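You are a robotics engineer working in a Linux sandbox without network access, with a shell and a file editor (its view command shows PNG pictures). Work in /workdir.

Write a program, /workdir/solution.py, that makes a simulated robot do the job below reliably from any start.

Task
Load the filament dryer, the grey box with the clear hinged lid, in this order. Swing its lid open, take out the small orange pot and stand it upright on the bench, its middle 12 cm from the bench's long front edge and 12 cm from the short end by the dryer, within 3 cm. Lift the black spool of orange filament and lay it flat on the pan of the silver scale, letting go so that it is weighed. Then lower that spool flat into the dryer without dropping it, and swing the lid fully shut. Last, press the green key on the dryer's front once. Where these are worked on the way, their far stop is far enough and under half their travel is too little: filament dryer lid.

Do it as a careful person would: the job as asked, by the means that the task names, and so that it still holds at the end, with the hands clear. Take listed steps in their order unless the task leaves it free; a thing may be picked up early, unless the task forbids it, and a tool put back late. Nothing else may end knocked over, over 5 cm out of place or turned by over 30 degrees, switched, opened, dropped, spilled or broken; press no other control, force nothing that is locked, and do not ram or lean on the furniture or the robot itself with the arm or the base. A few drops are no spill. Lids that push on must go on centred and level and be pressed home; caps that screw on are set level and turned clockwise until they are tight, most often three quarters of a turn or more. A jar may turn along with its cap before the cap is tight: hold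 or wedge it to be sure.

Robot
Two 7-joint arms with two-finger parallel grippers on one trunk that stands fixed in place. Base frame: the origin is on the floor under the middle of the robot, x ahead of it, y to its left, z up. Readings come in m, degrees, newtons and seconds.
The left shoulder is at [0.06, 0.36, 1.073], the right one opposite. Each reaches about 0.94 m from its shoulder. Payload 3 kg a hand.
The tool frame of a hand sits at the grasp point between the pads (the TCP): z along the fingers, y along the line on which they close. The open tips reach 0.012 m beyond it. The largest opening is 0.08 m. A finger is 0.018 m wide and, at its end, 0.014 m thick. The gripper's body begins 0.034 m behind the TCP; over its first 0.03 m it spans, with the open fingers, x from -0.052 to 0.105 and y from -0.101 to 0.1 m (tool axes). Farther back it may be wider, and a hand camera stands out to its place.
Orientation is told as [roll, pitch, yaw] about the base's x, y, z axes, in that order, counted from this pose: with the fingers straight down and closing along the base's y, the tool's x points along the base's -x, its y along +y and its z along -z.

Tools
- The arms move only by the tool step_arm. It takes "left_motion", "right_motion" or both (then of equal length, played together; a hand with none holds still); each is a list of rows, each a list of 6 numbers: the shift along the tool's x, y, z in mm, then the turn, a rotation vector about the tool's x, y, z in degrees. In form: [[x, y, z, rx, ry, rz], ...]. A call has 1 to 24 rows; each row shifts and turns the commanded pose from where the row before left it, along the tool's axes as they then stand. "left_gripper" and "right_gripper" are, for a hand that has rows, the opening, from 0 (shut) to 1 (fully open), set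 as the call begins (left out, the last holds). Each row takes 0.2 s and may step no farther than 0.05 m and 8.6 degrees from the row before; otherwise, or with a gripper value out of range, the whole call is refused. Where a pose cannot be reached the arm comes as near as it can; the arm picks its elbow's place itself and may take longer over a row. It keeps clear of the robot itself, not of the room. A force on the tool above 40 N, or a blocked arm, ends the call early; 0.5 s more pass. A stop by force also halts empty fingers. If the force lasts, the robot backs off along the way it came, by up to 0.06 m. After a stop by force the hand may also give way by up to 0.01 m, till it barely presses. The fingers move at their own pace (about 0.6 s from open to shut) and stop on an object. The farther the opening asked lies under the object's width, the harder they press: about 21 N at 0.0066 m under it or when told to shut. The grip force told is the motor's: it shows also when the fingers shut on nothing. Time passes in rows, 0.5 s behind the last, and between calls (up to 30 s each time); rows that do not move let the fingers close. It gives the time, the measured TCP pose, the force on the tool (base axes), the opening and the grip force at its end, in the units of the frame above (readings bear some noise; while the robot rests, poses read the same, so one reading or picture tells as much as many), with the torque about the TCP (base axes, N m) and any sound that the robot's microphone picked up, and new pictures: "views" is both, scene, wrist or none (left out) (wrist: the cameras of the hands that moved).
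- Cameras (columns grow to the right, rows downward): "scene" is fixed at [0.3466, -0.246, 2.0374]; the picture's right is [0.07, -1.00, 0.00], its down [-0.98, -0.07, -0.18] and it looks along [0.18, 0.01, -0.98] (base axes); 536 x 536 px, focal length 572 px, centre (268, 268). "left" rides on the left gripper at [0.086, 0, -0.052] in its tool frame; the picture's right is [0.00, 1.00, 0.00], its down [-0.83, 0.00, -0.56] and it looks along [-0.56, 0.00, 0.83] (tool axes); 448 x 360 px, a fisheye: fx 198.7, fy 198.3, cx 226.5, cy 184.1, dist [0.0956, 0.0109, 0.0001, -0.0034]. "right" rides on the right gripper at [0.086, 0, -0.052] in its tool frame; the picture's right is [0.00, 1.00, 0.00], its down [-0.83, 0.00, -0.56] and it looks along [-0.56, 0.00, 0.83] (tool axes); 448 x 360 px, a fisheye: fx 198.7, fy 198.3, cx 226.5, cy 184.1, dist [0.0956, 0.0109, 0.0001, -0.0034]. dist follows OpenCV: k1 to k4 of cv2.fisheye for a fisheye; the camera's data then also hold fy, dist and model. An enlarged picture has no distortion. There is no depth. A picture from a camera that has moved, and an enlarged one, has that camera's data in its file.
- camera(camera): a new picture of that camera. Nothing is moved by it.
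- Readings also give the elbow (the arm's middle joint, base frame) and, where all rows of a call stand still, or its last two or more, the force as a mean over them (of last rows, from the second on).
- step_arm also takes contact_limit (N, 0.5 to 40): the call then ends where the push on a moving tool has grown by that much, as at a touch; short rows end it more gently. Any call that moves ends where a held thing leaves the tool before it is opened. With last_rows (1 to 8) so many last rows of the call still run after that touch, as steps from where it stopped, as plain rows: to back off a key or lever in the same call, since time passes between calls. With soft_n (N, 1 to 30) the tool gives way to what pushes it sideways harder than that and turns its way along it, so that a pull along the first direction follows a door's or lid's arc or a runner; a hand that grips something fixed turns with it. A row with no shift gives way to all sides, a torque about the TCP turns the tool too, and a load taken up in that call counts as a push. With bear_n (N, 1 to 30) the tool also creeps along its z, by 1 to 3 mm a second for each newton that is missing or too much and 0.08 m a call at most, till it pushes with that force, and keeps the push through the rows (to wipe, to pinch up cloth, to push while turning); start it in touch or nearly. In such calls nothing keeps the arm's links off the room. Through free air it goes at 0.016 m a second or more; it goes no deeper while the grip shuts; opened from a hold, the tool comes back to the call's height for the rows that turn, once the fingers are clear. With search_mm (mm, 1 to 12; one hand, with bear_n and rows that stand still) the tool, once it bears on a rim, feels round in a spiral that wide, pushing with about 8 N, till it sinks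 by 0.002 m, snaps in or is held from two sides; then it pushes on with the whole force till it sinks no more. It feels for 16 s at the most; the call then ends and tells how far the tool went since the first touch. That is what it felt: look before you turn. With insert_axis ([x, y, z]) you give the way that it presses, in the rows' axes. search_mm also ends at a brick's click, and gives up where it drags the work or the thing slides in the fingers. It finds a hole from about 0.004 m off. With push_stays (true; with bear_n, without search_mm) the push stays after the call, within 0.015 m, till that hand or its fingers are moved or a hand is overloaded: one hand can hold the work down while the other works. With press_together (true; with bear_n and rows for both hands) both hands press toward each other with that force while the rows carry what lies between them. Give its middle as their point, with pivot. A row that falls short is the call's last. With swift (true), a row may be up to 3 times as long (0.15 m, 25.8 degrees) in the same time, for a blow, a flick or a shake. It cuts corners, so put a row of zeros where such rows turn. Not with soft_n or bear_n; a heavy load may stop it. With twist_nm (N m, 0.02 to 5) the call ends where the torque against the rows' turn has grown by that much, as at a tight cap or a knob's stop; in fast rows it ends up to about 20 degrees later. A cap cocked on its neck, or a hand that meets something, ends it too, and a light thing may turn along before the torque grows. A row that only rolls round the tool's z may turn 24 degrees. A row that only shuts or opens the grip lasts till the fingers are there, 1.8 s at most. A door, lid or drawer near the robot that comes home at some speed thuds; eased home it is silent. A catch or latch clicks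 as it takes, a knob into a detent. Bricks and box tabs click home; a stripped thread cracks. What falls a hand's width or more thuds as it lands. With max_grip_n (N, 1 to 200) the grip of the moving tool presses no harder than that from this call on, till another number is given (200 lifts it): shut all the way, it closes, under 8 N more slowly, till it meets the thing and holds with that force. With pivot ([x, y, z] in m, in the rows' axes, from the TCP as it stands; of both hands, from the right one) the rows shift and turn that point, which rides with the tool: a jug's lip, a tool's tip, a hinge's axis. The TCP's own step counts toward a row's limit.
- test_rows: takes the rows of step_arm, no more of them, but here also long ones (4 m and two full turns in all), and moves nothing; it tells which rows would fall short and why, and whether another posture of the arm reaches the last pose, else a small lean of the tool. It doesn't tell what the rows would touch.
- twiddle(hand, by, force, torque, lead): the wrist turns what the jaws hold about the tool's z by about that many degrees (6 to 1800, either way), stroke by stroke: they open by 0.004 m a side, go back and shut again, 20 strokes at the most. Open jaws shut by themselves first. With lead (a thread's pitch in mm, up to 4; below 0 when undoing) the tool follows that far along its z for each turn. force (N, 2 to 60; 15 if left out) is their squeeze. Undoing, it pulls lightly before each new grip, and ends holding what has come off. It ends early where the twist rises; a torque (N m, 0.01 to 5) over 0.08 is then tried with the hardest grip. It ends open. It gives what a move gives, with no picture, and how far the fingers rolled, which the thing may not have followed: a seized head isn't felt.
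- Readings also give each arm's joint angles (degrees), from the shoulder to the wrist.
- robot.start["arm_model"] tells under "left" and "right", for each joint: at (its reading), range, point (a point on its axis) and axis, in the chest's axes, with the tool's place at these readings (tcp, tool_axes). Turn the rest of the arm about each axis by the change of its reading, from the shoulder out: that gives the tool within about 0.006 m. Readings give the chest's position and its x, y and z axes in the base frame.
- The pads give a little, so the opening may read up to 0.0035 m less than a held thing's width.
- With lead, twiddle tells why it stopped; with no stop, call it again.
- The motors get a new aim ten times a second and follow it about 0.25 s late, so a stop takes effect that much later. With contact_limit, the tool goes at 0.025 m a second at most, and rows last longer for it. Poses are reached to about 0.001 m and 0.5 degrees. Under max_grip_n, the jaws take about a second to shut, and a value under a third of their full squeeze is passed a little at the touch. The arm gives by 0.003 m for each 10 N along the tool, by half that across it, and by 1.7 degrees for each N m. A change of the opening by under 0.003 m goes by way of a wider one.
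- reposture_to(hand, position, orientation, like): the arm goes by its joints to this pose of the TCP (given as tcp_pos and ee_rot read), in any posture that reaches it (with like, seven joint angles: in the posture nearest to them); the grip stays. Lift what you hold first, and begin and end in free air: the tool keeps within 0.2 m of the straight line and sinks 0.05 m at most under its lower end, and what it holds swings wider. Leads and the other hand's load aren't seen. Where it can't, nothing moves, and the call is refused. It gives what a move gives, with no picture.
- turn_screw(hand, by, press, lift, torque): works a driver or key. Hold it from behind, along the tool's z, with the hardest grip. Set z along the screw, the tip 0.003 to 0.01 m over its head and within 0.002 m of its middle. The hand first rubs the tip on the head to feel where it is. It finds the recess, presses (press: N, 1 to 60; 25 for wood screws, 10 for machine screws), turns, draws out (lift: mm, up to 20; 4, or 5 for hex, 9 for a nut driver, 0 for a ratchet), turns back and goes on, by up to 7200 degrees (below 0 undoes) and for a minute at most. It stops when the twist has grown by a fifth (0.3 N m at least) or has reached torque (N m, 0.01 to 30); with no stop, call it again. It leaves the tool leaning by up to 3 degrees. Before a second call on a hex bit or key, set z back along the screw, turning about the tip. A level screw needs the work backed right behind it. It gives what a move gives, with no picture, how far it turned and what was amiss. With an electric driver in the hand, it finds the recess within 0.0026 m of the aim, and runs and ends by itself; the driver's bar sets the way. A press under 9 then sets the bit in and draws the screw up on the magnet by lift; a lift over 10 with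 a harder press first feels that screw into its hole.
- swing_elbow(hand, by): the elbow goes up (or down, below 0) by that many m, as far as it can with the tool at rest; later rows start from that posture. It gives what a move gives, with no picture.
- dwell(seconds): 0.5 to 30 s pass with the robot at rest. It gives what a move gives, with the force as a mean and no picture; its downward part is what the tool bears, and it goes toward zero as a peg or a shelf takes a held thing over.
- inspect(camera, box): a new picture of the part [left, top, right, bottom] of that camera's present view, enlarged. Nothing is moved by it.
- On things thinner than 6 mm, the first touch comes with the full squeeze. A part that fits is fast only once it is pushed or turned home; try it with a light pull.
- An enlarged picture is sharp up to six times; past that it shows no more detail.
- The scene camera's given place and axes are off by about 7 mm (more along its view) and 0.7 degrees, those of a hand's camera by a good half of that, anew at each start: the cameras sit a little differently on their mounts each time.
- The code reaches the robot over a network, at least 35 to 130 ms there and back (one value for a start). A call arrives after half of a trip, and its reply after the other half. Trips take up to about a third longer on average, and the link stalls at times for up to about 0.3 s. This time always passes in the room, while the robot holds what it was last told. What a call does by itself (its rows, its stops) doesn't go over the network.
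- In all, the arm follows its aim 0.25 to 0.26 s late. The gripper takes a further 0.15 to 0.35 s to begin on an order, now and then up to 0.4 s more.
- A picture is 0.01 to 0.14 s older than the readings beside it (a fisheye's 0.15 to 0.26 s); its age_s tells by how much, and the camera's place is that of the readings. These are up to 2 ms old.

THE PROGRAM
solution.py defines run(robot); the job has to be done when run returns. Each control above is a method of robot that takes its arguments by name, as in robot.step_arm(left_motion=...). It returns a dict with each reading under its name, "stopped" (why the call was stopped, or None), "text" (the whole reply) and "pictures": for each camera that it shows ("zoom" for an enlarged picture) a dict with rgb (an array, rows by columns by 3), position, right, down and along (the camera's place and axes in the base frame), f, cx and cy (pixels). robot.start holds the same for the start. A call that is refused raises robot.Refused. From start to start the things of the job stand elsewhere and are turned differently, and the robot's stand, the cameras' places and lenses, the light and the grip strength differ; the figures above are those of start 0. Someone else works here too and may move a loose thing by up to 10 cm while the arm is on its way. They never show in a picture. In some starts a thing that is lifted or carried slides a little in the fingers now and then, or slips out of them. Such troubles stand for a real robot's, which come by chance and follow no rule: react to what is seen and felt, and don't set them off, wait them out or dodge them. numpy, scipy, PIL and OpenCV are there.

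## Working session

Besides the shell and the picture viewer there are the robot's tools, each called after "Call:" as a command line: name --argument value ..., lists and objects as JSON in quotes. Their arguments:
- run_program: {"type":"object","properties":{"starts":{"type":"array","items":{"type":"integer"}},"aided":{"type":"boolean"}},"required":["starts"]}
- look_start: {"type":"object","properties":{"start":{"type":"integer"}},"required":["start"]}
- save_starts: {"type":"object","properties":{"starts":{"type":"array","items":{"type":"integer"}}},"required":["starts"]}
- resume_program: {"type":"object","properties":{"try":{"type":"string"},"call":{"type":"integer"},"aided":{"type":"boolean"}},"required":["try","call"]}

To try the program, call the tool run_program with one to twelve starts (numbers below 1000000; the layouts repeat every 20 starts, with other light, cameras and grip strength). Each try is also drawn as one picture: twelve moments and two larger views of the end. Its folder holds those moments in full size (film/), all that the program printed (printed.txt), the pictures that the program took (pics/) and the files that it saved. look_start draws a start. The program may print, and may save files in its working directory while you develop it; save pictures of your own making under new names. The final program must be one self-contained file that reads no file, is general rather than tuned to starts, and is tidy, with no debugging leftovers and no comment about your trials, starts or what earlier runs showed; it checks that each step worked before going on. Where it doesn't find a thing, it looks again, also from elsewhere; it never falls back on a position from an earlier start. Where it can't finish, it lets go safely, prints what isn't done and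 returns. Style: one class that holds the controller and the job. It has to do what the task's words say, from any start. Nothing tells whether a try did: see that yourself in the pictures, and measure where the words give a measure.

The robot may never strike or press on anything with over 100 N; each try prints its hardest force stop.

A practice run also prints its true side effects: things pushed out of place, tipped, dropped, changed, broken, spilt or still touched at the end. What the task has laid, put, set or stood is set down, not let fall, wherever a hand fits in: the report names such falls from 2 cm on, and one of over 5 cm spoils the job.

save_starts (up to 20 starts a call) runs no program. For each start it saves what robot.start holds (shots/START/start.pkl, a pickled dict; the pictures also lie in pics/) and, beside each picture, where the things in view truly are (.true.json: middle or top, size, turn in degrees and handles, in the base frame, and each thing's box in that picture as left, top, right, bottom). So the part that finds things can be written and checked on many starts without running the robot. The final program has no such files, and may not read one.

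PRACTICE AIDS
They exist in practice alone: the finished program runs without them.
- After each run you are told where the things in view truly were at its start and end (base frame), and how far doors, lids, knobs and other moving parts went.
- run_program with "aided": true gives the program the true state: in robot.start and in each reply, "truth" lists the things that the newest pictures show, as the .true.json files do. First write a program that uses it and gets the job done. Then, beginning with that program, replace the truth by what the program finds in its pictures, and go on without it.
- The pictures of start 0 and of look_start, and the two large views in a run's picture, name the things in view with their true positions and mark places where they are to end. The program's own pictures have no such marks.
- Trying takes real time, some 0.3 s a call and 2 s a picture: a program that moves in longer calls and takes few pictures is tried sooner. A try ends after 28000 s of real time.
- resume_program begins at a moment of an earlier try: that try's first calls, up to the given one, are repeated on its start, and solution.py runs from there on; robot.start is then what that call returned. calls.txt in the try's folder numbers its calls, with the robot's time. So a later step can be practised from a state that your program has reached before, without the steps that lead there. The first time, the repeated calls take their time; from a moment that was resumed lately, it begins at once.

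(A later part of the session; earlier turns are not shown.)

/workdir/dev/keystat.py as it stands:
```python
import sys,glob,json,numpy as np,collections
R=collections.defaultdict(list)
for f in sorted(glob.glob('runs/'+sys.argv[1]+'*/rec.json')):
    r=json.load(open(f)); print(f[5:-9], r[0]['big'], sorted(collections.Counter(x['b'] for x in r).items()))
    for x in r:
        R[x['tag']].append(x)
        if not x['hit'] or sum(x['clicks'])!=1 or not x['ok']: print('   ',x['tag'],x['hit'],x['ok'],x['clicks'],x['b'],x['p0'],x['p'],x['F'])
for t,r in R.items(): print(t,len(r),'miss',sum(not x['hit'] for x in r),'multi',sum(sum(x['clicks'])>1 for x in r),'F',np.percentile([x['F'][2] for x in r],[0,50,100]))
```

Call:
run_program --starts '[0,1,2,5,9,10]' --aided true

```text
start 0: the program crashed; ended at 51 s after 30 calls; force stops 0; side effects: none; picture: runs/045_start0/film.png
truly, at the start (base frame, m): filament dryer lid middle [0.866, -0.47, 0.879], turned to -0.0 degrees (shut 0.0, open 100.0); printed desiccant pot middle [0.842, -0.445, 0.824], turned -135.0 degrees; bench front strip top [0.969, 0.516, 0.76], turned -135.0 degrees; part-used orange filament spool middle [0.543, 0.109, 0.792], turned 171.0 degrees; kitchen scale pan top [0.783, -0.076, 0.778], turned -135.0 degrees; filament dryer well top [0.87, -0.474, 0.794], turned -135.0 degrees; filament dryer key middle [0.716, -0.422, 0.823], slid to -0.0 (shut 0.0, open 0.003)
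truly, at the end (base frame, m): filament dryer lid middle [0.866, -0.47, 0.879], turned to -0.0 degrees (shut 0.0, open 100.0); printed desiccant pot middle [0.842, -0.445, 0.824], turned -135.0 degrees; bench front strip top [0.969, 0.516, 0.76], turned -135.0 degrees; part-used orange filament spool middle [0.543, 0.109, 0.792], turned 171.0 degrees; kitchen scale pan top [0.783, -0.076, 0.778], turned -135.0 degrees; filament dryer well top [0.87, -0.474, 0.794], turned -135.0 degrees; filament dryer key middle [0.716, -0.422, 0.823], slid to -0.0 (shut 0.0, open 0.003); marker pen cap middle [0.667, -0.365, 0.769], turned 51.0 degrees; marker pen middle [0.702, -0.322, 0.769], turned 51.0 degrees; filament dryer middle [0.856, -0.459, 0.812], turned -135.0 degrees; printed bracket middle [0.81, -0.258, 0.78], turned -84.0 degrees; cleaning cloth middle [0.552, -0.247, 0.763], its own corners [[0.545, -0.14, 0.761], [0.54, -0.144, 0.763], [0.543, -0.146, 0.764], [0.548, -0.147, 0.766]], 27% lying open; printed bracket middle [0.873, -0.208, 0.78], turned -101.0 degrees; filament dryer cord middle [1.042, -0.515, 0.791]; printed knob middle [0.622, -0.099, 0.772], turned -33.0 degrees; printed gear middle [0.926, -0.148, 0.768], turned -118.0 degrees
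truly, parts that move: filament dryer lid turns from 0 (shut) to 100 (open) degrees: -0 at the start, -0 to -0 on the way, -0 at the end; filament dryer key slides from 0 (shut) to 3 (open) mm: -0 at the start, -0 to 3 on the way, -0 at the end
Traceback (most recent call last):
  File "solution.py", line 1011, in run
    s.move(h,P(0.035),opening=op); s.move(h,P(r0),stride=0.006,rest=1,contact_limit=8); c0=clicks()
                                   ~~~~~~^^^^^^^^^^^^^^^^^^^^^^^^^^^^^^^^^^^^^^^^^^^^^
  File "solution.py", line 381, in move
    raise RuntimeError(f"the {hand} hand was stopped ({self.now['stopped'] or 'out of reach'})")
RuntimeError: the right hand was stopped (out of reach)

start 1: the program ran to its end; ended at 443 s after 317 calls; force stops 3, the hardest at 40 N; side effects: none; picture: runs/045_start1/film.png
truly, at the start (base frame, m): filament dryer lid middle [0.901, -0.434, 0.879], turned to -0.0 degrees (shut 0.0, open 100.0); printed desiccant pot middle [0.877, -0.41, 0.824], turned -135.0 degrees; bench front strip top [1.004, 0.552, 0.76], turned -135.0 degrees; part-used orange filament spool middle [0.62, 0.18, 0.792], turned -155.0 degrees; kitchen scale pan top [0.819, -0.041, 0.778], turned -135.0 degrees; filament dryer well top [0.905, -0.438, 0.794], turned -135.0 degrees; filament dryer key middle [0.752, -0.387, 0.823], slid to -0.0 (shut 0.0, open 0.003)
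truly, at the end (base frame, m): filament dryer lid middle [0.903, -0.433, 0.879], turned to -0.0 degrees (shut 0.0, open 100.0); printed desiccant pot middle [0.879, -0.409, 0.824], turned -136.0 degrees; bench front strip top [1.004, 0.552, 0.76], turned -135.0 degrees; part-used orange filament spool middle [0.62, 0.18, 0.792], turned -155.0 degrees; kitchen scale pan top [0.819, -0.041, 0.778], turned -135.0 degrees; filament dryer well top [0.907, -0.438, 0.794], turned -136.0 degrees; filament dryer key middle [0.754, -0.384, 0.823], slid to -0.0 (shut 0.0, open 0.003); marker pen cap middle [0.703, -0.33, 0.769], turned 51.0 degrees; marker pen middle [0.737, -0.287, 0.769], turned 51.0 degrees; filament dryer middle [0.893, -0.423, 0.812], turned -136.0 degrees; printed bracket middle [0.845, -0.223, 0.78], turned -84.0 degrees; cleaning cloth middle [0.587, -0.212, 0.763], its own corners [[0.58, -0.104, 0.761], [0.575, -0.109, 0.763], [0.579, -0.111, 0.764], [0.583, -0.111, 0.766]], 27% lying open; printed bracket middle [0.909, -0.173, 0.78], turned -101.0 degrees; printed gear middle [0.962, -0.113, 0.768], turned -118.0 degrees; printed knob middle [0.658, -0.064, 0.772], turned -33.0 degrees; kitchen scale middle [0.806, -0.028, 0.769], turned -135.0 degrees
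truly, parts that move: filament dryer lid turns from 0 (shut) to 100 (open) degrees: -0 at the start, -0 to -0 on the way, -0 at the end; filament dryer key slides from 0 (shut) to 3 (open) mm: -0 at the start, -0 to 3 on the way, -0 at the end

start 2: the program ran to its end; ended at 448 s after 326 calls; force stops 2, the hardest at 40 N; side effects: none; picture: runs/045_start2/film.png
truly, at the start (base frame, m): filament dryer lid middle [0.901, -0.434, 0.879], turned to -0.0 degrees (shut 0.0, open 100.0); printed desiccant pot middle [0.877, -0.41, 0.824], turned -135.0 degrees; bench front strip top [1.004, 0.552, 0.76], turned -135.0 degrees; part-used orange filament spool middle [0.633, 0.22, 0.792], turned 21.0 degrees; kitchen scale pan top [0.819, -0.041, 0.778], turned -135.0 degrees; filament dryer well top [0.905, -0.438, 0.794], turned -135.0 degrees; filament dryer key middle [0.752, -0.387, 0.823], slid to -0.0 (shut 0.0, open 0.003)
truly, at the end (base frame, m): filament dryer lid middle [0.903, -0.433, 0.879], turned to -0.0 degrees (shut 0.0, open 100.0); printed desiccant pot middle [0.88, -0.409, 0.824], turned -136.0 degrees; bench front strip top [1.004, 0.552, 0.76], turned -135.0 degrees; part-used orange filament spool middle [0.633, 0.22, 0.792], turned 21.0 degrees; kitchen scale pan top [0.819, -0.041, 0.778], turned -135.0 degrees; filament dryer well top [0.907, -0.437, 0.794], turned -136.0 degrees; filament dryer key middle [0.755, -0.383, 0.823], slid to -0.0 (shut 0.0, open 0.003); marker pen cap middle [0.703, -0.329, 0.769], turned 51.0 degrees; marker pen middle [0.737, -0.287, 0.769], turned 51.0 degrees; filament dryer middle [0.894, -0.423, 0.812], turned -136.0 degrees; printed bracket middle [0.845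, -0.223, 0.78], turned -84.0 degrees; cleaning cloth middle [0.587, -0.212, 0.763], its own corners [[0.58, -0.104, 0.761], [0.575, -0.109, 0.763], [0.579, -0.111, 0.764], [0.583, -0.111, 0.766]], 27% lying open; printed bracket middle [0.909, -0.173, 0.78], turned -101.0 degrees; printed gear middle [0.962, -0.113, 0.768], turned -118.0 degrees; filament dryer cord middle [1.078, -0.48, 0.791]; printed knob middle [0.658, -0.064, 0.772], turned -33.0 degrees
truly, parts that move: filament dryer lid turns from 0 (shut) to 100 (open) degrees: -0 at the start, -0 to -0 on the way, -0 at the end; filament dryer key slides from 0 (shut) to 3 (open) mm: -0 at the start, -0 to 3 on the way, -0 at the end

start 5: the program ran to its end; ended at 439 s after 311 calls; force stops 5, the hardest at 40 N; side effects: none; picture: runs/045_start5/film.png
truly, at the start (base frame, m): filament dryer lid middle [0.901, -0.434, 0.879], turned to -0.0 degrees (shut 0.0, open 100.0); printed desiccant pot middle [0.877, -0.41, 0.824], turned -135.0 degrees; bench front strip top [1.004, 0.552, 0.76], turned -135.0 degrees; part-used orange filament spool middle [0.708, 0.274, 0.792], turned -173.0 degrees; kitchen scale pan top [0.819, -0.041, 0.778], turned -135.0 degrees; filament dryer well top [0.905, -0.438, 0.794], turned -135.0 degrees; filament dryer key middle [0.752, -0.387, 0.823], slid to -0.0 (shut 0.0, open 0.003)
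truly, at the end (base frame, m): filament dryer lid middle [0.903, -0.433, 0.879], turned to -0.0 degrees (shut 0.0, open 100.0); printed desiccant pot middle [0.879, -0.409, 0.824], turned -136.0 degrees; bench front strip top [1.004, 0.552, 0.76], turned -135.0 degrees; part-used orange filament spool middle [0.708, 0.274, 0.792], turned -173.0 degrees; kitchen scale pan top [0.819, -0.041, 0.778], turned -135.0 degrees; filament dryer well top [0.907, -0.437, 0.794], turned -136.0 degrees; filament dryer key middle [0.755, -0.384, 0.823], slid to -0.0 (shut 0.0, open 0.003); marker pen cap middle [0.703, -0.329, 0.769], turned 51.0 degrees; marker pen middle [0.737, -0.287, 0.769], turned 51.0 degrees; filament dryer middle [0.893, -0.423, 0.812], turned -136.0 degrees; printed bracket middle [0.845, -0.223, 0.78], turned -84.0 degrees; cleaning cloth middle [0.587, -0.212, 0.763], its own corners [[0.58, -0.104, 0.761], [0.575, -0.109, 0.763], [0.579, -0.111, 0.764], [0.583, -0.111, 0.766]], 27% lying open; printed bracket middle [0.909, -0.173, 0.78], turned -101.0 degrees; printed gear middle [0.962, -0.113, 0.768], turned -118.0 degrees; filament dryer cord middle [1.078, -0.48, 0.791]; printed knob middle [0.658, -0.064, 0.772], turned -33.0 degrees
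truly, parts that move: filament dryer lid turns from 0 (shut) to 100 (open) degrees: -0 at the start, -0 to -0 on the way, -0 at the end; filament dryer key slides from 0 (shut) to 3 (open) mm: -0 at the start, -0 to 3 on the way, -0 at the end

start 9: the program ran to its end; ended at 490 s after 332 calls; force stops 1, the hardest at 40 N; side effects: none; picture: runs/045_start9/film.png
truly, at the start (base frame, m): filament dryer lid middle [0.901, -0.505, 0.879], turned to -0.0 degrees (shut 0.0, open 100.0); printed desiccant pot middle [0.877, -0.481, 0.824], turned -135.0 degrees; bench front strip top [1.004, 0.481, 0.76], turned -135.0 degrees; part-used orange filament spool middle [0.705, 0.214, 0.792], turned -162.0 degrees; kitchen scale pan top [0.819, -0.112, 0.778], turned -135.0 degrees; filament dryer well top [0.905, -0.509, 0.794], turned -135.0 degrees; filament dryer key middle [0.752, -0.457, 0.823], slid to -0.0 (shut 0.0, open 0.003)
truly, at the end (base frame, m): filament dryer lid middle [0.903, -0.504, 0.879], turned to -0.0 degrees (shut 0.0, open 100.0); printed desiccant pot middle [0.879, -0.48, 0.824], turned -136.0 degrees; bench front strip top [1.004, 0.481, 0.76], turned -135.0 degrees; part-used orange filament spool middle [0.705, 0.214, 0.792], turned -162.0 degrees; kitchen scale pan top [0.819, -0.112, 0.778], turned -135.0 degrees; filament dryer well top [0.907, -0.508, 0.794], turned -136.0 degrees; filament dryer key middle [0.754, -0.454, 0.823], slid to -0.0 (shut 0.0, open 0.003); marker pen cap middle [0.703, -0.4, 0.769], turned 51.0 degrees; marker pen middle [0.737, -0.358, 0.769], turned 51.0 degrees; filament dryer middle [0.893, -0.494, 0.812], turned -136.0 degrees; printed bracket middle [0.845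, -0.293, 0.78], turned -84.0 degrees; cleaning cloth middle [0.587, -0.283, 0.763], its own corners [[0.58, -0.175, 0.761], [0.575, -0.179, 0.763], [0.579, -0.181, 0.764], [0.583, -0.182, 0.766]], 27% lying open; printed bracket middle [0.909, -0.244, 0.78], turned -101.0 degrees; printed gear middle [0.962, -0.184, 0.768], turned -118.0 degrees; printed knob middle [0.658, -0.134, 0.772], turned -33.0 degrees; filament dryer cord middle [1.078, -0.551, 0.791]
truly, parts that move: filament dryer lid turns from 0 (shut) to 100 (open) degrees: -0 at the start, -0 to -0 on the way, -0 at the end; filament dryer key slides from 0 (shut) to 3 (open) mm: -0 at the start, -0 to 3 on the way, -0 at the end

start 10: the program ran to its end; ended at 461 s after 330 calls; force stops 5, the hardest at 40 N; side effects: none; picture: runs/045_start10/film.png
truly, at the start (base frame, m): filament dryer lid middle [0.901, -0.434, 0.879], turned to -0.0 degrees (shut 0.0, open 100.0); printed desiccant pot middle [0.877, -0.41, 0.824], turned -135.0 degrees; bench front strip top [1.004, 0.552, 0.76], turned -135.0 degrees; part-used orange filament spool middle [0.682, 0.198, 0.792], turned 46.0 degrees; kitchen scale pan top [0.819, -0.041, 0.778], turned -135.0 degrees; filament dryer well top [0.905, -0.438, 0.794], turned -135.0 degrees; filament dryer key middle [0.752, -0.387, 0.823], slid to -0.0 (shut 0.0, open 0.003)
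truly, at the end (base frame, m): filament dryer lid middle [0.903, -0.434, 0.879], turned to -0.0 degrees (shut 0.0, open 100.0); printed desiccant pot middle [0.878, -0.409, 0.824], turned -135.0 degrees; bench front strip top [1.004, 0.552, 0.76], turned -135.0 degrees; part-used orange filament spool middle [0.682, 0.198, 0.792], turned 46.0 degrees; kitchen scale pan top [0.819, -0.041, 0.778], turned -135.0 degrees; filament dryer well top [0.907, -0.438, 0.794], turned -136.0 degrees; filament dryer key middle [0.754, -0.385, 0.823], slid to -0.0 (shut 0.0, open 0.003); marker pen cap middle [0.703, -0.33, 0.769], turned 51.0 degrees; marker pen middle [0.737, -0.287, 0.769], turned 51.0 degrees; filament dryer middle [0.893, -0.423, 0.812], turned -136.0 degrees; printed bracket middle [0.845, -0.223, 0.78], turned -84.0 degrees; cleaning cloth middle [0.587, -0.212, 0.763], its own corners [[0.58, -0.104, 0.761], [0.575, -0.109, 0.763], [0.579, -0.111, 0.764], [0.583, -0.111, 0.766]], 27% lying open; printed bracket middle [0.909, -0.173, 0.78], turned -101.0 degrees; printed gear middle [0.962, -0.113, 0.768], turned -118.0 degrees; printed knob middle [0.658, -0.064, 0.772], turned -33.0 degrees; filament dryer cord middle [1.077, -0.48, 0.791]
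truly, parts that move: filament dryer lid turns from 0 (shut) to 100 (open) degrees: -0 at the start, -0 to -0 on the way, -0 at the end; filament dryer key slides from 0 (shut) to 3 (open) mm: -0 at the start, -0 to 3 on the way, -0 at the end
```

```bash
cd /workdir; python3 dev/keystat.py 045
```

```text
045_start0 14 [(6, 1), (9, 1), (15, 1)]
    outer False True [0, 2, 0] 15 [0.7328, -0.4048, 0.8533] [0.733, -0.4046, 0.8441] [1.8, -0.7, 7.5]
    shut False True [0, 2, 0] 9 [0.7192, -0.4182, 0.8491] [0.7184, -0.4186, 0.8391] [-0.9, -0.3, 6.2]
045_start1 14 [(6, 4), (7, 13), (8, 2), (9, 4), (10, 1), (12, 3), (13, 8), (14, 9), (15, 4)]
    shut False True [0, 1, 0] 14 [0.7539, -0.383, 0.8488] [0.7527, -0.3834, 0.8388] [-0.2, -0.1, 6.0]
    finger False True [0, 2, 1] 13 [0.7593, -0.3783, 0.8499] [0.7609, -0.376, 0.8537] [4.6, 3.7, 6.5]
    shut False True [0, 2, 0] 13 [0.7537, -0.3808, 0.8481] [0.7525, -0.3813, 0.8391] [-0.1, 0.4, 5.3]
    finger True False [0, 4, 0] 7 [0.7601, -0.3768, 0.8499] [0.7599, -0.3769, 0.8502] [-1.8, -1.3, 2.4]
    finger True True [0, 4, 2] 7 [0.7566, -0.3781, 0.8492] [0.7572, -0.3773, 0.8528] [0.3, 0.8, 6.7]
    finger True False [0, 4, 4] 7 [0.7588, -0.3788, 0.8493] [0.7577, -0.3805, 0.8514] [-5.8, -4.3, 0.3]
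    finger True True [0, 2, 1] 9 [0.758, -0.3762, 0.8502] [0.7594, -0.3744, 0.8536] [2.8, 2.8, 5.3]
    finger False True [0, 2, 1] 14 [0.7568, -0.3774, 0.8491] [0.7574, -0.3768, 0.8528] [0.0, 2.5, 6.4]
    inner False True [0, 2, 0] 7 [0.7344, -0.4029, 0.8415] [0.7328, -0.4027, 0.8312] [-1.3, -1.0, 5.9]
    finger True False [0, 4, 2] 9 [0.7585, -0.3777, 0.8499] [0.7573, -0.3792, 0.8519] [-5.8, -3.2, 0.6]
    finger True True [0, 2, 4] 7 [0.7594, -0.3777, 0.8498] [0.7613, -0.3757, 0.8537] [2.4, 3.1, 5.7]
    finger False True [0, 4, 3] 13 [0.7588, -0.3782, 0.8488] [0.7587, -0.3766, 0.8525] [-1.1, 1.7, 7.3]
    inner False True [0, 1, 0] 7 [0.734, -0.4014, 0.8411] [0.7348, -0.4016, 0.8312] [-0.7, -0.3, 4.8]
    finger True True [0, 2, 0] 7 [0.7581, -0.3758, 0.849] [0.7598, -0.3732, 0.8531] [2.3, 3.4, 9.1]
    finger False True [0, 3, 3] 13 [0.759, -0.3794, 0.8491] [0.7603, -0.3775, 0.8529] [2.3, 1.8, 7.1]
    inner False True [0, 2, 0] 6 [0.7332, -0.4007, 0.8405] [0.7318, -0.4002, 0.8311] [-0.3, -0.6, 3.8]
    shut False True [0, 1, 0] 10 [0.755, -0.3818, 0.8468] [0.7549, -0.3815, 0.8384] [0.7, -1.5, 7.8]
    finger False True [0, 3, 3] 7 [0.7572, -0.3769, 0.85] [0.758, -0.376, 0.8533] [-0.1, 1.8, 5.7]
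045_start10 14 [(6, 3), (7, 6), (8, 7), (9, 9), (10, 1), (12, 4), (13, 9), (14, 6), (15, 3)]
    inner False True [0, 1, 0] 9 [0.7342, -0.4031, 0.8412] [0.7331, -0.4032, 0.8313] [-1.2, -0.4, 7.0]
    shut False True [0, 2, 0] 8 [0.7538, -0.3842, 0.847] [0.7518, -0.3838, 0.8388] [1.7, 1.0, 6.6]
    finger True True [0, 2, 1] 14 [0.7581, -0.3773, 0.8507] [0.7594, -0.3756, 0.854] [3.6, 2.3, 6.1]
    shut True True [0, 2, 0] 9 [0.7539, -0.3828, 0.8484] [0.7527, -0.3834, 0.8387] [-3.2, 2.3, 6.1]
    finger False False [0, 4, 0] 7 [0.759, -0.376, 0.8502] [0.7584, -0.3765, 0.8533] [-2.7, 0.2, 2.9]
    finger True True [0, 2, 1] 9 [0.7571, -0.3759, 0.8507] [0.7587, -0.3738, 0.8539] [3.2, 3.0, 5.2]
    finger True True [0, 2, 0] 6 [0.7576, -0.3772, 0.849] [0.7594, -0.3746, 0.8534] [4.1, 3.7, 8.1]
    finger True True [0, 2, 1] 6 [0.7594, -0.3805, 0.8483] [0.7618, -0.3766, 0.8534] [5.2, 3.6, 8.3]
    finger True False [0, 4, 3] 9 [0.7581, -0.3779, 0.849] [0.7566, -0.3784, 0.8521] [-3.1, -4.9, -2.4]
    finger True False [0, 4, 2] 8 [0.7569, -0.378, 0.8483] [0.754, -0.3814, 0.8479] [-2.9, -1.6, 2.7]
    shut False True [0, 1, 0] 10 [0.7534, -0.3808, 0.8488] [0.753, -0.3812, 0.8391] [2.5, -0.3, 6.2]
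    finger False True [0, 2, 1] 7 [0.7602, -0.3769, 0.8482] [0.7623, -0.3728, 0.8533] [4.2, 5.2, 10.4]
    finger True True [0, 2, 1] 6 [0.7583, -0.3771, 0.8508] [0.7585, -0.3766, 0.8531] [-0.3, 0.8, 4.1]
    finger True True [0, 3, 1] 8 [0.759, -0.3773, 0.8499] [0.7593, -0.3767, 0.8531] [0.8, 0.7, 3.5]
    inner True True [0, 2, 0] 7 [0.7346, -0.4014, 0.8418] [0.7341, -0.4004, 0.8315] [-1.1, -1.0, 3.6]
    finger False False [0, 4, 2] 13 [0.7577, -0.3783, 0.8492] [0.7566, -0.378, 0.852] [-2.3, -3.0, -1.0]
    finger True False [0, 3, 1] 12 [0.7575, -0.3779, 0.8495] [0.7567, -0.3787, 0.8508] [-3.5, -2.1, 2.0]
045_start2 14 [(3, 3), (5, 2), (6, 7), (7, 9), (8, 3), (11, 1), (12, 4), (13, 16), (14, 2), (15, 1)]
    outer True True [0, 2, 0] 6 [0.7697, -0.3704, 0.8528] [0.7687, -0.3708, 0.8436] [-0.5, 0.7, 8.2]
    inner False True [0, 2, 0] 7 [0.734, -0.4033, 0.8394] [0.7331, -0.4031, 0.8313] [1.7, -1.5, 8.3]
    finger True True [0, 2, 1] 8 [0.7574, -0.3759, 0.8503] [0.759, -0.3738, 0.8536] [3.8, 2.3, 5.3]
    finger True True [0, 2, 2] 7 [0.7558, -0.3763, 0.8501] [0.756, -0.3755, 0.8533] [-0.5, -0.1, 4.7]
    finger False True [0, 3, 0] 14 [0.7568, -0.3772, 0.8486] [0.7585, -0.3759, 0.8529] [-0.4, 2.0, 9.2]
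    finger True True [0, 3, 3] 13 [0.7575, -0.3782, 0.8494] [0.7583, -0.3764, 0.8528] [0.8, 1.8, 7.2]
    finger False True [0, 2, 4] 6 [0.757, -0.379, 0.8495] [0.7585, -0.3784, 0.8529] [1.9, 1.2, 5.9]
    inner False True [0, 1, 0] 13 [0.7333, -0.4015, 0.8413] [0.7319, -0.4022, 0.8309] [-1.0, -1.3, 5.7]
    finger False True [0, 3, 0] 6 [0.7573, -0.3791, 0.8503] [0.7579, -0.3786, 0.853] [1.8, 0.7, 4.8]
    finger False True [0, 3, 3] 13 [0.7581, -0.3786, 0.8493] [0.7586, -0.377, 0.8531] [0.4, 1.7, 6.8]
    finger True False [0, 4, 2] 13 [0.7584, -0.3773, 0.8492] [0.7576, -0.3766, 0.8523] [-6.1, -2.3, 1.7]
    finger True True [0, 4, 2] 12 [0.7595, -0.3773, 0.8507] [0.7596, -0.377, 0.8532] [0.0, 0.9, 3.0]
    finger False True [0, 2, 4] 6 [0.7587, -0.3781, 0.8496] [0.7594, -0.3774, 0.853] [1.1, 1.4, 7.1]
    finger False True [0, 2, 1] 14 [0.7583, -0.3792, 0.8502] [0.7592, -0.3783, 0.8531] [1.5, 1.7, 4.6]
    shut False True [0, 2, 0] 12 [0.7529, -0.384, 0.8488] [0.7505, -0.3838, 0.838] [-1.0, -1.6, 5.4]
    finger True False [0, 3, 1] 7 [0.7577, -0.3766, 0.8501] [0.7559, -0.3771, 0.8504] [-4.8, -1.3, 0.8]
045_start5 16 [(4, 1), (5, 2), (6, 4), (7, 8), (8, 7), (9, 2), (10, 2), (11, 3), (12, 6), (13, 9), (14, 3), (15, 1)]
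    finger False False [0, 4, 0] 8 [0.7578, -0.3758, 0.8487] [0.7564, -0.3753, 0.852] [-7.9, -1.5, 1.3]
    shut False True [0, 1, 0] 8 [0.7534, -0.3825, 0.8467] [0.7526, -0.3815, 0.8382] [-1.7, -2.0, 7.5]
    finger True False [0, 4, 0] 12 [0.7591, -0.3788, 0.8489] [0.7594, -0.3771, 0.8535] [-5.8, -0.7, 1.5]
    shut False True [0, 2, 0] 13 [0.7532, -0.3815, 0.8491] [0.7522, -0.381, 0.8388] [0.6, -0.3, 5.5]
    finger False True [0, 3, 2] 13 [0.7583, -0.3782, 0.8504] [0.7584, -0.3779, 0.8529] [-0.9, 0.8, 4.9]
    finger True False [0, 4, 0] 13 [0.7587, -0.377, 0.8493] [0.7578, -0.3767, 0.8525] [-8.0, -1.6, 4.1]
    finger False False [0, 4, 3] 6 [0.7592, -0.3763, 0.8495] [0.7588, -0.3753, 0.8528] [-1.5, 0.9, 4.2]
    inner False True [0, 2, 0] 14 [0.7355, -0.4011, 0.8404] [0.7342, -0.4016, 0.8312] [-1.4, -0.8, 7.9]
    finger False False [0, 2, 0] 7 [0.7563, -0.3784, 0.85] [0.755, -0.3788, 0.85] [-3.0, -0.2, 2.1]
    finger True True [0, 2, 0] 8 [0.7553, -0.3783, 0.8501] [0.7561, -0.3771, 0.8532] [1.6, 1.4, 4.8]
    shut False True [0, 1, 0] 11 [0.7546, -0.3815, 0.8483] [0.7545, -0.3813, 0.8384] [-0.4, -1.7, 6.8]
    finger False True [0, 3, 1] 7 [0.7578, -0.3757, 0.8499] [0.7587, -0.3743, 0.8529] [0.5, 2.9, 6.4]
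    shut False True [0, 1, 0] 11 [0.755, -0.3828, 0.8486] [0.7549, -0.3834, 0.8385] [-0.7, -0.4, 4.8]
    finger False True [0, 4, 3] 6 [0.7584, -0.3782, 0.8498] [0.7593, -0.3767, 0.8528] [1.7, 1.9, 5.1]
    finger False True [0, 2, 0] 12 [0.7574, -0.3785, 0.8492] [0.7584, -0.3772, 0.8529] [3.1, -0.2, 6.0]
    finger False True [0, 4, 2] 11 [0.7583, -0.3764, 0.8497] [0.7588, -0.3755, 0.8532] [-0.9, 1.8, 6.0]
    outer False True [0, 1, 0] 7 [0.7686, -0.3682, 0.8534] [0.7686, -0.3681, 0.8438] [-0.4, -0.5, 6.1]
    inner False True [0, 1, 0] 10 [0.7344, -0.4018, 0.841] [0.7343, -0.4019, 0.8313] [0.5, -0.3, 4.5]
    shut False True [0, 1, 0] 5 [0.7527, -0.382, 0.8472] [0.7523, -0.3825, 0.8379] [-1.8, -0.8, 7.7]
    finger False True [0, 2, 4] 8 [0.7576, -0.3776, 0.8494] [0.7583, -0.3765, 0.8529] [1.7, 2.4, 7.3]
045_start9 14 [(5, 2), (6, 6), (7, 14), (8, 4), (10, 1), (11, 4), (12, 10), (13, 5), (14, 2)]
    finger True True [0, 3, 1] 12 [0.7566, -0.4474, 0.8507] [0.7567, -0.4465, 0.8531] [-1.2, 2.3, 4.3]
    inner False True [0, 2, 0] 7 [0.7342, -0.4739, 0.8422] [0.7323, -0.4736, 0.8315] [-1.3, 0.0, 4.5]
    finger True True [0, 3, 2] 7 [0.7591, -0.4501, 0.8491] [0.7595, -0.4501, 0.853] [0.6, 0.4, 5.8]
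    inner False True [0, 2, 0] 12 [0.7349, -0.4727, 0.839] [0.7351, -0.4722, 0.8314] [-1.2, -0.1, 8.3]
    finger False True [0, 3, 1] 7 [0.757, -0.4474, 0.8501] [0.7577, -0.4462, 0.853] [-0.1, 1.6, 4.9]
    outer False True [0, 1, 0] 10 [0.767, -0.4406, 0.8525] [0.7674, -0.4406, 0.8434] [-1.2, -0.6, 7.8]
    inner False True [0, 1, 0] 7 [0.7353, -0.4725, 0.8408] [0.7336, -0.4726, 0.8314] [-2.1, 0.4, 7.1]
    finger False True [0, 3, 1] 11 [0.7585, -0.4485, 0.8501] [0.7594, -0.4475, 0.853] [-0.9, 1.9, 5.4]
    finger True True [0, 3, 2] 11 [0.7599, -0.4485, 0.8495] [0.7606, -0.4477, 0.8533] [0.6, 0.3, 4.4]
    finger False True [0, 3, 1] 8 [0.7572, -0.4482, 0.8501] [0.7584, -0.4473, 0.8531] [0.4, 2.8, 4.8]
    finger False True [0, 4, 2] 12 [0.7576, -0.4479, 0.8487] [0.758, -0.4471, 0.8529] [0.8, 1.4, 5.9]
    finger False False [0, 2, 0] 6 [0.7578, -0.4495, 0.8491] [0.7568, -0.4503, 0.8516] [-3.2, -1.4, 2.3]
    finger True True [0, 3, 4] 6 [0.7569, -0.4488, 0.8483] [0.7581, -0.4471, 0.8526] [1.5, 3.2, 9.4]
    finger True True [0, 3, 1] 7 [0.7591, -0.4488, 0.8491] [0.7593, -0.4465, 0.8527] [2.2, 2.0, 6.0]
    finger False True [0, 3, 4] 12 [0.7585, -0.4486, 0.8498] [0.7592, -0.4473, 0.8531] [0.5, 1.0, 4.5]
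    inner False True [0, 2, 0] 7 [0.7334, -0.4713, 0.8402] [0.7323, -0.4707, 0.8308] [-4.7, 2.3, 8.0]
    shut False True [0, 1, 0] 6 [0.7524, -0.4547, 0.8486] [0.7521, -0.4547, 0.8381] [0.6, 0.7, 5.9]
    finger False True [0, 2, 3] 5 [0.7575, -0.449, 0.8494] [0.7586, -0.4478, 0.853] [0.3, 1.9, 6.2]
outer 61 miss 3 multi 2 F [3.9 6.1 9.1]
inner 61 miss 12 multi 8 F [ 2.2  5.9 11.5]
shut 61 miss 13 multi 6 F [2.9 5.9 8.4]
finger 60 miss 30 multi 60 F [-2.4   5.15 10.4 ]
```

```bash
cd /workdir; cat dev/build.sh; wc -l src/*; cat src/a_head.py
```

```text
cd /workdir/src; cat a_head.py a_see.py b_ctrl.py c_find.py d_job.py z_log.py "$@" > ../solution.py; python3 -m py_compile ../solution.py
   98 src/a_head.py
  204 src/a_see.py
  171 src/b_ctrl.py
  142 src/c_find.py
  327 src/d_job.py
   38 src/z_log.py
  980 total
"""Load the filament dryer: open it, take the pot out, weigh the spool, put it in, shut it, switch it on."""
import itertools
import re
from collections import namedtuple

import cv2
import numpy as np
from scipy.ndimage import gaussian_filter1d
from scipy.optimize import least_squares
from scipy.spatial.transform import Rotation

X, Y, UP = np.eye(3)
FINGERS_DOWN = np.diag([-1.0, 1.0, -1.0])

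# The robot.
FULL_OPENING = 0.08
TIP = 0.012                                   # fingertips beyond the TCP
WRIST_REACH, WRIST_BACK, WRIST_SIDE = 0.719, 0.207, 0.088
ELBOW_UP = [0, -25, 0, 131, 0, 73, -120]      # a relaxed posture
CAMERA_AT = np.array([0.086, 0.0, -0.052])    # hand camera in the tool frame
CAMERA_SLANT = 20.0                           # between the fingers and the middle of the zoom box
ZOOM_BOX = [106, 16, 346, 256]                # the part of a hand's picture above its fingers
GRIPPER_BODY = np.array(                      # points on its knuckles, palm, camera and wrist
    [[x, y, -0.02] for x in (-0.01, 0.01) for y in (-0.045, 0.045)]
    + [[x, y, -0.034] for x in (-0.025, 0.025) for y in np.linspace(-0.102, 0.102, 13)]
    + [[x, y, z] for x in (-0.052, 0.06, 0.08, 0.1, 0.118) for y in (-0.025, 0.025) for z in (-0.043, -0.085)]
    + [[x, y, z] for x in (-0.05, 0.05) for y in (-0.05, 0.05) for z in (-0.15, -0.27)])

# The dryer. Its frame lies on the bench under the middle of the well: x along the
# hinge to the left, y to the front. The lid's frame lies on the hinge, turning with it.
HINGE = np.array([0.0, -0.128, 0.106])
WELL_FLOOR, WELL_RIM, WELL_HALF = 0.034, 0.106, 0.112
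PANEL = 0.0583
DISPLAY = np.array([0.0409, 0.146, PANEL])
KEY = np.array([-0.072, 0.146, 0.0656])
LID_SKIRT = -0.1235                           # x of the lid's right-hand skirt
LID_UPRIGHT = 84.0                            # here the hinge's friction holds the lid
HOOK_OPENING = 0.06                           # one finger under the handle, one before the box
ABOVE_HANDLE, BEFORE_HANDLE = (0, 0.26, 0.06, -45), (0, 0.242, 0.019, -45)
KEY_OPENING = 0.04

# The other things. Their frames lie under their middles.
HEIGHT = {"pot": 0.06, "spool": 0.065}
SPREAD = {"pot": 0.033, "spool": 0.025}       # the opening at which the fingers' backs hold it from inside
HOLD_DEPTH = {"pot": 0.003, "spool": 0.002}   # of the TCP under its top
CARRY_HEIGHT = 0.06                           # over the odds and ends on the bench
POT_FROM_EDGES = 0.12
PAN_HEIGHT = 0.018

ATTEMPTS = 5


# ---------------------------------------------------------------------- geometry
# A frame or pose is a pair: its origin and a matrix with its axes as columns.

def unit(vector):
    return np.asarray(vector, float) / np.linalg.norm(vector)


def turn(axis, degrees):
    return Rotation.from_rotvec(unit(axis) * np.radians(degrees)).as_matrix()


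def heading(degrees):
    return turn(UP, degrees) @ X


def bearing(vector):
    return np.degrees(np.arctan2(vector[1], vector[0]))


def level(vector):
    return np.array([vector[0], vector[1], 0.0])


def within(frame, point):
    return (point - frame[0]) @ frame[1]


def point_of(frame, point):
    return frame[0] + frame[1] @ point


def shifted(pose, shift):
    return pose[0] + shift, pose[1]


def tool_axes(fingers, camera_side):
    """Axes of a tool whose fingers point one way, with its camera toward the other."""
    z = unit(fingers)
    x = unit(camera_side - z * (camera_side @ z))
    return np.column_stack([x, np.cross(z, x), z])


def between(keys, counts):
    """Evenly spaced steps through a list of tuples."""
    keys = np.array(keys, float)
    return [keys[0]] + [a + (b - a) * (i + 1) / n for a, b, n in zip(keys, keys[1:], counts) for i in range(n)]
```

```bash
cd /workdir; cat src/a_see.py
```

```text
# ---------------------------------------------------------------------- outlines
# An outline has a row for each point: its place, the outward and the lengthwise
# direction of the edge there, and what kind of edge it is.

DARK_OUTSIDE, STEP, LIGHT_OUTSIDE = -1, 0, 1


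def stroke(start, end, outward, kind, spacing=0.003):
    way = np.subtract(end, start)
    points = np.linspace(start, end, max(6, int(np.linalg.norm(way) / spacing)))
    return np.array([[*point, *unit(outward), *unit(way), kind] for point in points])


def rounded_box(centre, half_x, half_y, radius, kind):
    radial = np.array([heading(angle) for angle in np.arange(0.5, 361, 1)])
    dense = centre + radius * radial + np.sign(radial) * [half_x - radius, half_y - radius, 0]
    lengths = np.r_[0, np.cumsum(np.linalg.norm(np.diff(dense, axis=0), axis=1))]
    even = np.linspace(0, lengths[-1], max(16, int(lengths[-1] / 0.003)), endpoint=False)
    points = np.column_stack([np.interp(even, lengths, column) for column in dense.T])
    ways = map(unit, np.roll(points, -1, 0) - np.roll(points, 1, 0))
    return np.array([[*point, *np.cross(way, UP), *way, kind] for point, way in zip(points, ways)])


def circle(centre, radius, kind):
    return rounded_box(centre, radius, radius, radius, kind)


FINGERTIPS = np.vstack([part for s in (-1, 1) for part in (
    stroke([0.00875, s * 0.0487, -0.0043], [0.00875, s * 0.0487, 0.01], s * Y, LIGHT_OUTSIDE, 0.001),
    stroke([0.00675, s * 0.0487, -0.0063], [-0.00675, s * 0.0487, -0.0063], s * Y - UP, LIGHT_OUTSIDE, 0.001))])
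GASKET = np.vstack([rounded_box(0.128 * Y, 0.122, 0.122, 0.018, DARK_OUTSIDE),
                    rounded_box(0.128 * Y, 0.1256, 0.1256, 0.022, LIGHT_OUTSIDE)])
GASKET = GASKET[GASKET[:, 1] > 0.04]
CONTROLS = np.vstack([stroke([-0.09, 0.165, PANEL], [0.09, 0.165, PANEL], Y, STEP),
                      *(stroke([s * 0.099, 0.135, PANEL], [s * 0.099, 0.16, PANEL], s * X, STEP) for s in (-1, 1)),
                      rounded_box(DISPLAY, 0.0447, 0.0114, 0.001, LIGHT_OUTSIDE),
                      circle(KEY, 0.0087, STEP)])
SHUT_DRYER = np.vstack([CONTROLS, rounded_box(0.105 * UP, 0.123, 0.123, 0.02, DARK_OUTSIDE)])
OPEN_DRYER = np.vstack([CONTROLS, rounded_box(0.102 * UP, 0.125, 0.125, 0.022, STEP)])
SCALE = np.vstack([rounded_box([0, 0.018, PAN_HEIGHT], 0.0842, 0.109, 0.019, STEP),
                   rounded_box([0, 0.105, PAN_HEIGHT], 0.03, 0.012, 0.002, STEP),
                   circle([-0.056, 0.105, PAN_HEIGHT], 0.009, STEP)])
SPOOL = np.vstack([circle(HEIGHT["spool"] * UP, radius, kind)
                   for radius, kind in ((0.0995, STEP), (0.047, LIGHT_OUTSIDE), (0.03, DARK_OUTSIDE))])
POT = circle(HEIGHT["pot"] * UP, 0.033, STEP)
CORNER = np.vstack([stroke(0.02 * X, 0.45 * X, -Y, STEP, 0.005), stroke(0.02 * Y, 0.45 * Y, -X, STEP, 0.005)])

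# How a thing is looked for: its outlines, the point of it to look at and from how far, whether it has a front,
# how far its height may be off, and the share of an outline that must be seen.
Search = namedtuple("Search", "outlines middle distance has_front rise share")
SEARCHES = {
    "dryer": Search([SHUT_DRYER, OPEN_DRYER], [0, 0.03, 0.09], 0.31, True, 0, 0.65),
    "scale": Search([SCALE], [0, 0.02, PAN_HEIGHT], 0.3, True, 0, 0.55),
    "spool": Search([SPOOL], [0, 0, 0.065], 0.26, False, 0.02, 0.5),
    "pot": Search([POT], [0, 0, 0.05], 0.25, False, 0, 0.75),
    "bench corner": Search([CORNER], [0.1, 0.1, 0], 0.36, True, 0, 0.3),
}


# ---------------------------------------------------------------------- pictures

Fit = namedtuple("Fit", "frame share camera_turn")


def shades(view, points):
    """The colours, on a log scale, in which a view shows a table of points; NaN out of its sight."""
    x, y, z = np.moveaxis((points - view["position"]) @ view["axes"], -1, 0)
    if view.get("model") == "fisheye":
        radius = np.hypot(x, y) + 1e-9
        angle = np.arctan2(radius, z)
        scale = np.where(angle < 1.1, angle * np.polyval([*view["dist"][::-1], 1], angle ** 2), 9) / radius
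    else:
        scale = 1 / np.maximum(z, 1e-3)
    columns = view["cx"] - 0.5 + view["f"] * scale * x
    rows = view["cy"] - 0.5 + view.get("fy", view["f"]) * scale * y
    colours = cv2.remap(view["rgb"].astype("f"), columns.astype("f"), rows.astype("f"),
                        cv2.INTER_CUBIC, borderValue=(np.nan,) * 3)
    return np.log(np.maximum(colours, 0) + 20)


def placed(outline, frame):
    """Points, outward and lengthwise directions of an outline in the base frame."""
    points, outward, lengthwise = (outline[:, k:k + 3] @ frame[1].T for k in (0, 3, 6))
    return points + frame[0], outward, lengthwise


def edge_map(views, centre, count, cell):
    """The edges that the views show on a level plane, as complex numbers of twice their direction."""
    ticks = np.arange(-2 * count, 2 * count + 1) * cell / 2
    points = centre + ticks[None, :, None] * X + ticks[:, None, None] * Y
    total, weights = 0, 1e-9
    for view in views:
        smooth = cv2.GaussianBlur(shades(view, points), (7, 7), 1.6)[::2, ::2]
        slope_y, slope_x = np.gradient(smooth, axis=(0, 1))
        edges = ((slope_x + 1j * slope_y) ** 2).mean(-1)
        weight = np.isfinite(edges) / ((points[::2, ::2] - view["position"]) ** 2).sum(-1)
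        edges = np.nan_to_num(edges)
        total, weights = total + weight * edges / (abs(edges) + 0.04 ** 2), weights + weight
    return total / (weights + 0.2 * weights.max())


def search(views, outline, near, reach, yaws, cell):
    """The level frame within reach of a place at which the outline lies best on the views' edges."""
    def pair(field):
        return np.dstack([field.real, field.imag]).astype("f")

    half, span = int(np.hypot(*outline[:, :2].T).max() / cell) + 1, int(reach / cell)
    heights = outline[:, 2].round(3)
    maps = {z: pair(edge_map(views, near + z * UP, half + span, cell)) for z in np.unique(heights)}
    results = []
    for yaw in yaws:
        points, outward, _ = placed(outline, (half * cell, turn(UP, yaw)))
        scores = 0
        for z, edges in maps.items():
            pattern, chosen = np.zeros((2 * half + 1,) * 2, complex), heights == z
            columns, rows = np.round(points[chosen, :2].T / cell).astype(int)
            np.add.at(pattern, (rows, columns), (outward[chosen] @ [1, 1j, 0]) ** 2)
            scores = scores + cv2.matchTemplate(edges, pair(pattern), cv2.TM_CCORR)
        _, score, _, (column, row) = cv2.minMaxLoc(scores)
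        results.append((score, column - span, row - span, yaw))
    _, column, row, yaw = max(results)
    return near + [column * cell, row * cell, 0], turn(UP, yaw)


def contrast(change, kind):
    """How much a change of colour, going outward, looks like an edge of that kind."""
    return np.nan_to_num(np.where(kind == STEP, np.sqrt((change ** 2).mean(-1)), kind * change.mean(-1)))


def best_of(view, outline, frames):
    """Which of many frames puts the outline on edges of the right kind."""
    origins, axes = (np.array(part) for part in zip(*frames))
    inner, outer = (shades(view, origins[:, None] + (outline[:, :3] + offset * outline[:, 3:6]) @ axes.swapaxes(1, 2))
                    for offset in (-0.0015, 0.0015))
    return frames[contrast(outer - inner, outline[:, 9]).clip(-0.3, 0.3).sum(1).argmax()]


def nearest_edges(view, outline, frame, span):
    """For each outline point, the normal of the plane of sight through the edge near it, and its clearness."""
    points, outward, lengthwise = placed(outline, frame)
    pixel = np.median(np.linalg.norm(points - view["position"], axis=1)) / view["f"]
    span = max(span, 1.5 * pixel)
    count = int(2.5 * span / pixel) + 10
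    offsets = np.arange(-count, count + 1) * pixel / 2.5
    profiles = shades(view, points[:, None] + offsets[:, None] * outward[:, None])
    strength = contrast(gaussian_filter1d(profiles, 2.3, axis=1, order=1) * 5.8, outline[:, 9:])
    peaks = (strength >= np.roll(strength, 1, 1)) & (strength > np.roll(strength, -1, 1)) & (abs(offsets) < span)
    best = np.where(peaks, strength * (1 - 0.5 * (offsets / span) ** 2), -1).argmax(1).clip(1, 2 * count - 1)
    each = np.arange(len(points))
    before, peak, after = (strength[each, best + k] for k in (-1, 0, 1))
    found = offsets[best] + pixel / 5 * np.clip((before - after) / (before - 2 * peak + after - 1e-9), -1, 1)
    normals = np.cross(points + found[:, None] * outward - view["position"], lengthwise)
    return normals / np.linalg.norm(normals, axis=1)[:, None], np.clip(peak * peaks[each, best] / 0.15, 0, 1)


def fit(views, outline, frames, freedom, spans=(0.003, 0.002, 0.0015)):
    """From a rough frame for each view, find the one that lays the outline on their edges.

    freedom says how far, in m and radians, the frame may shift along and turn about its own axes, and the
    camera about the tool's. Gives the frame, the share of the outline that is seen, and the camera's turn."""
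    frame, freedom = frames[0], np.r_[freedom, np.zeros(9 - len(freedom))]

    def moved(change, view=None):
        shift, twist, lean = np.reshape(change * freedom, (3, 3))
        origin, axes = frame[0] + frame[1] @ shift, frame[1] @ Rotation.from_rotvec(twist).as_matrix()
        if view is None:
            return origin, axes
        tcp, tool = view["tool"]
        back = Rotation.from_rotvec(tool @ -lean).as_matrix()
        return tcp + back @ (origin - tcp), back @ axes

    def gaps(change):
        return np.array([((placed(outline, moved(change, view))[0] - view["position"]) * normal).sum(1)
                         for view, normal in zip(views, normals)])

    change = np.zeros(9)
    for span in spans:
        normals, clearness = zip(*(nearest_edges(view, outline, seen, span) for view, seen in zip(views, frames)))
        for tightness in (2, 3, 5):
            weights = np.sqrt(clearness / (1 + (gaps(change) * tightness / span) ** 2))
            change = least_squares(lambda c: np.r_[(weights * gaps(c)).ravel(), 0.001 * c], change, method="lm").x
        frames = [moved(change, view) for view in views]
    return Fit(moved(change), (clearness * (abs(gaps(change)) < 0.001)).mean(1).max(), (change * freedom)[6:])


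def locate(view, outline, near, yaws, rise):
    """The level frame of a thing that stands near a place, and how much of its outline is seen there."""
    origin, axes = search([view], outline, near, 0.14, yaws, 0.003)
    turning, ticks = len(yaws) > 1, np.arange(-0.009, 0.01, 0.0015)
    twists = [turn(UP, twist) @ axes for twist in ((-1.2, 0, 1.2) if turning else (0,))]
    results = []
    for shift in np.arange(-rise, rise + 0.001, 0.004):
        middle = origin + shift * unit(view["position"] - origin)
        frames = [(middle + x * X + y * Y, twist) for x, y, twist in itertools.product(ticks, ticks, twists)]
        results.append(fit([view], outline, [best_of(view, outline, frames)], [0.1, 0.1, 5 * rise, 0, 0, turning]))
    return max(results, key=lambda result: result.share)


def bench_height(views):
    """The height of the level plane on which the views agree best."""
    return max(np.arange(0.6, 0.96, 0.006),
               key=lambda z: np.mean(abs(edge_map(views, np.array([0.7, 0, z]), 50, 0.008)) ** 2)) - 0.006
```

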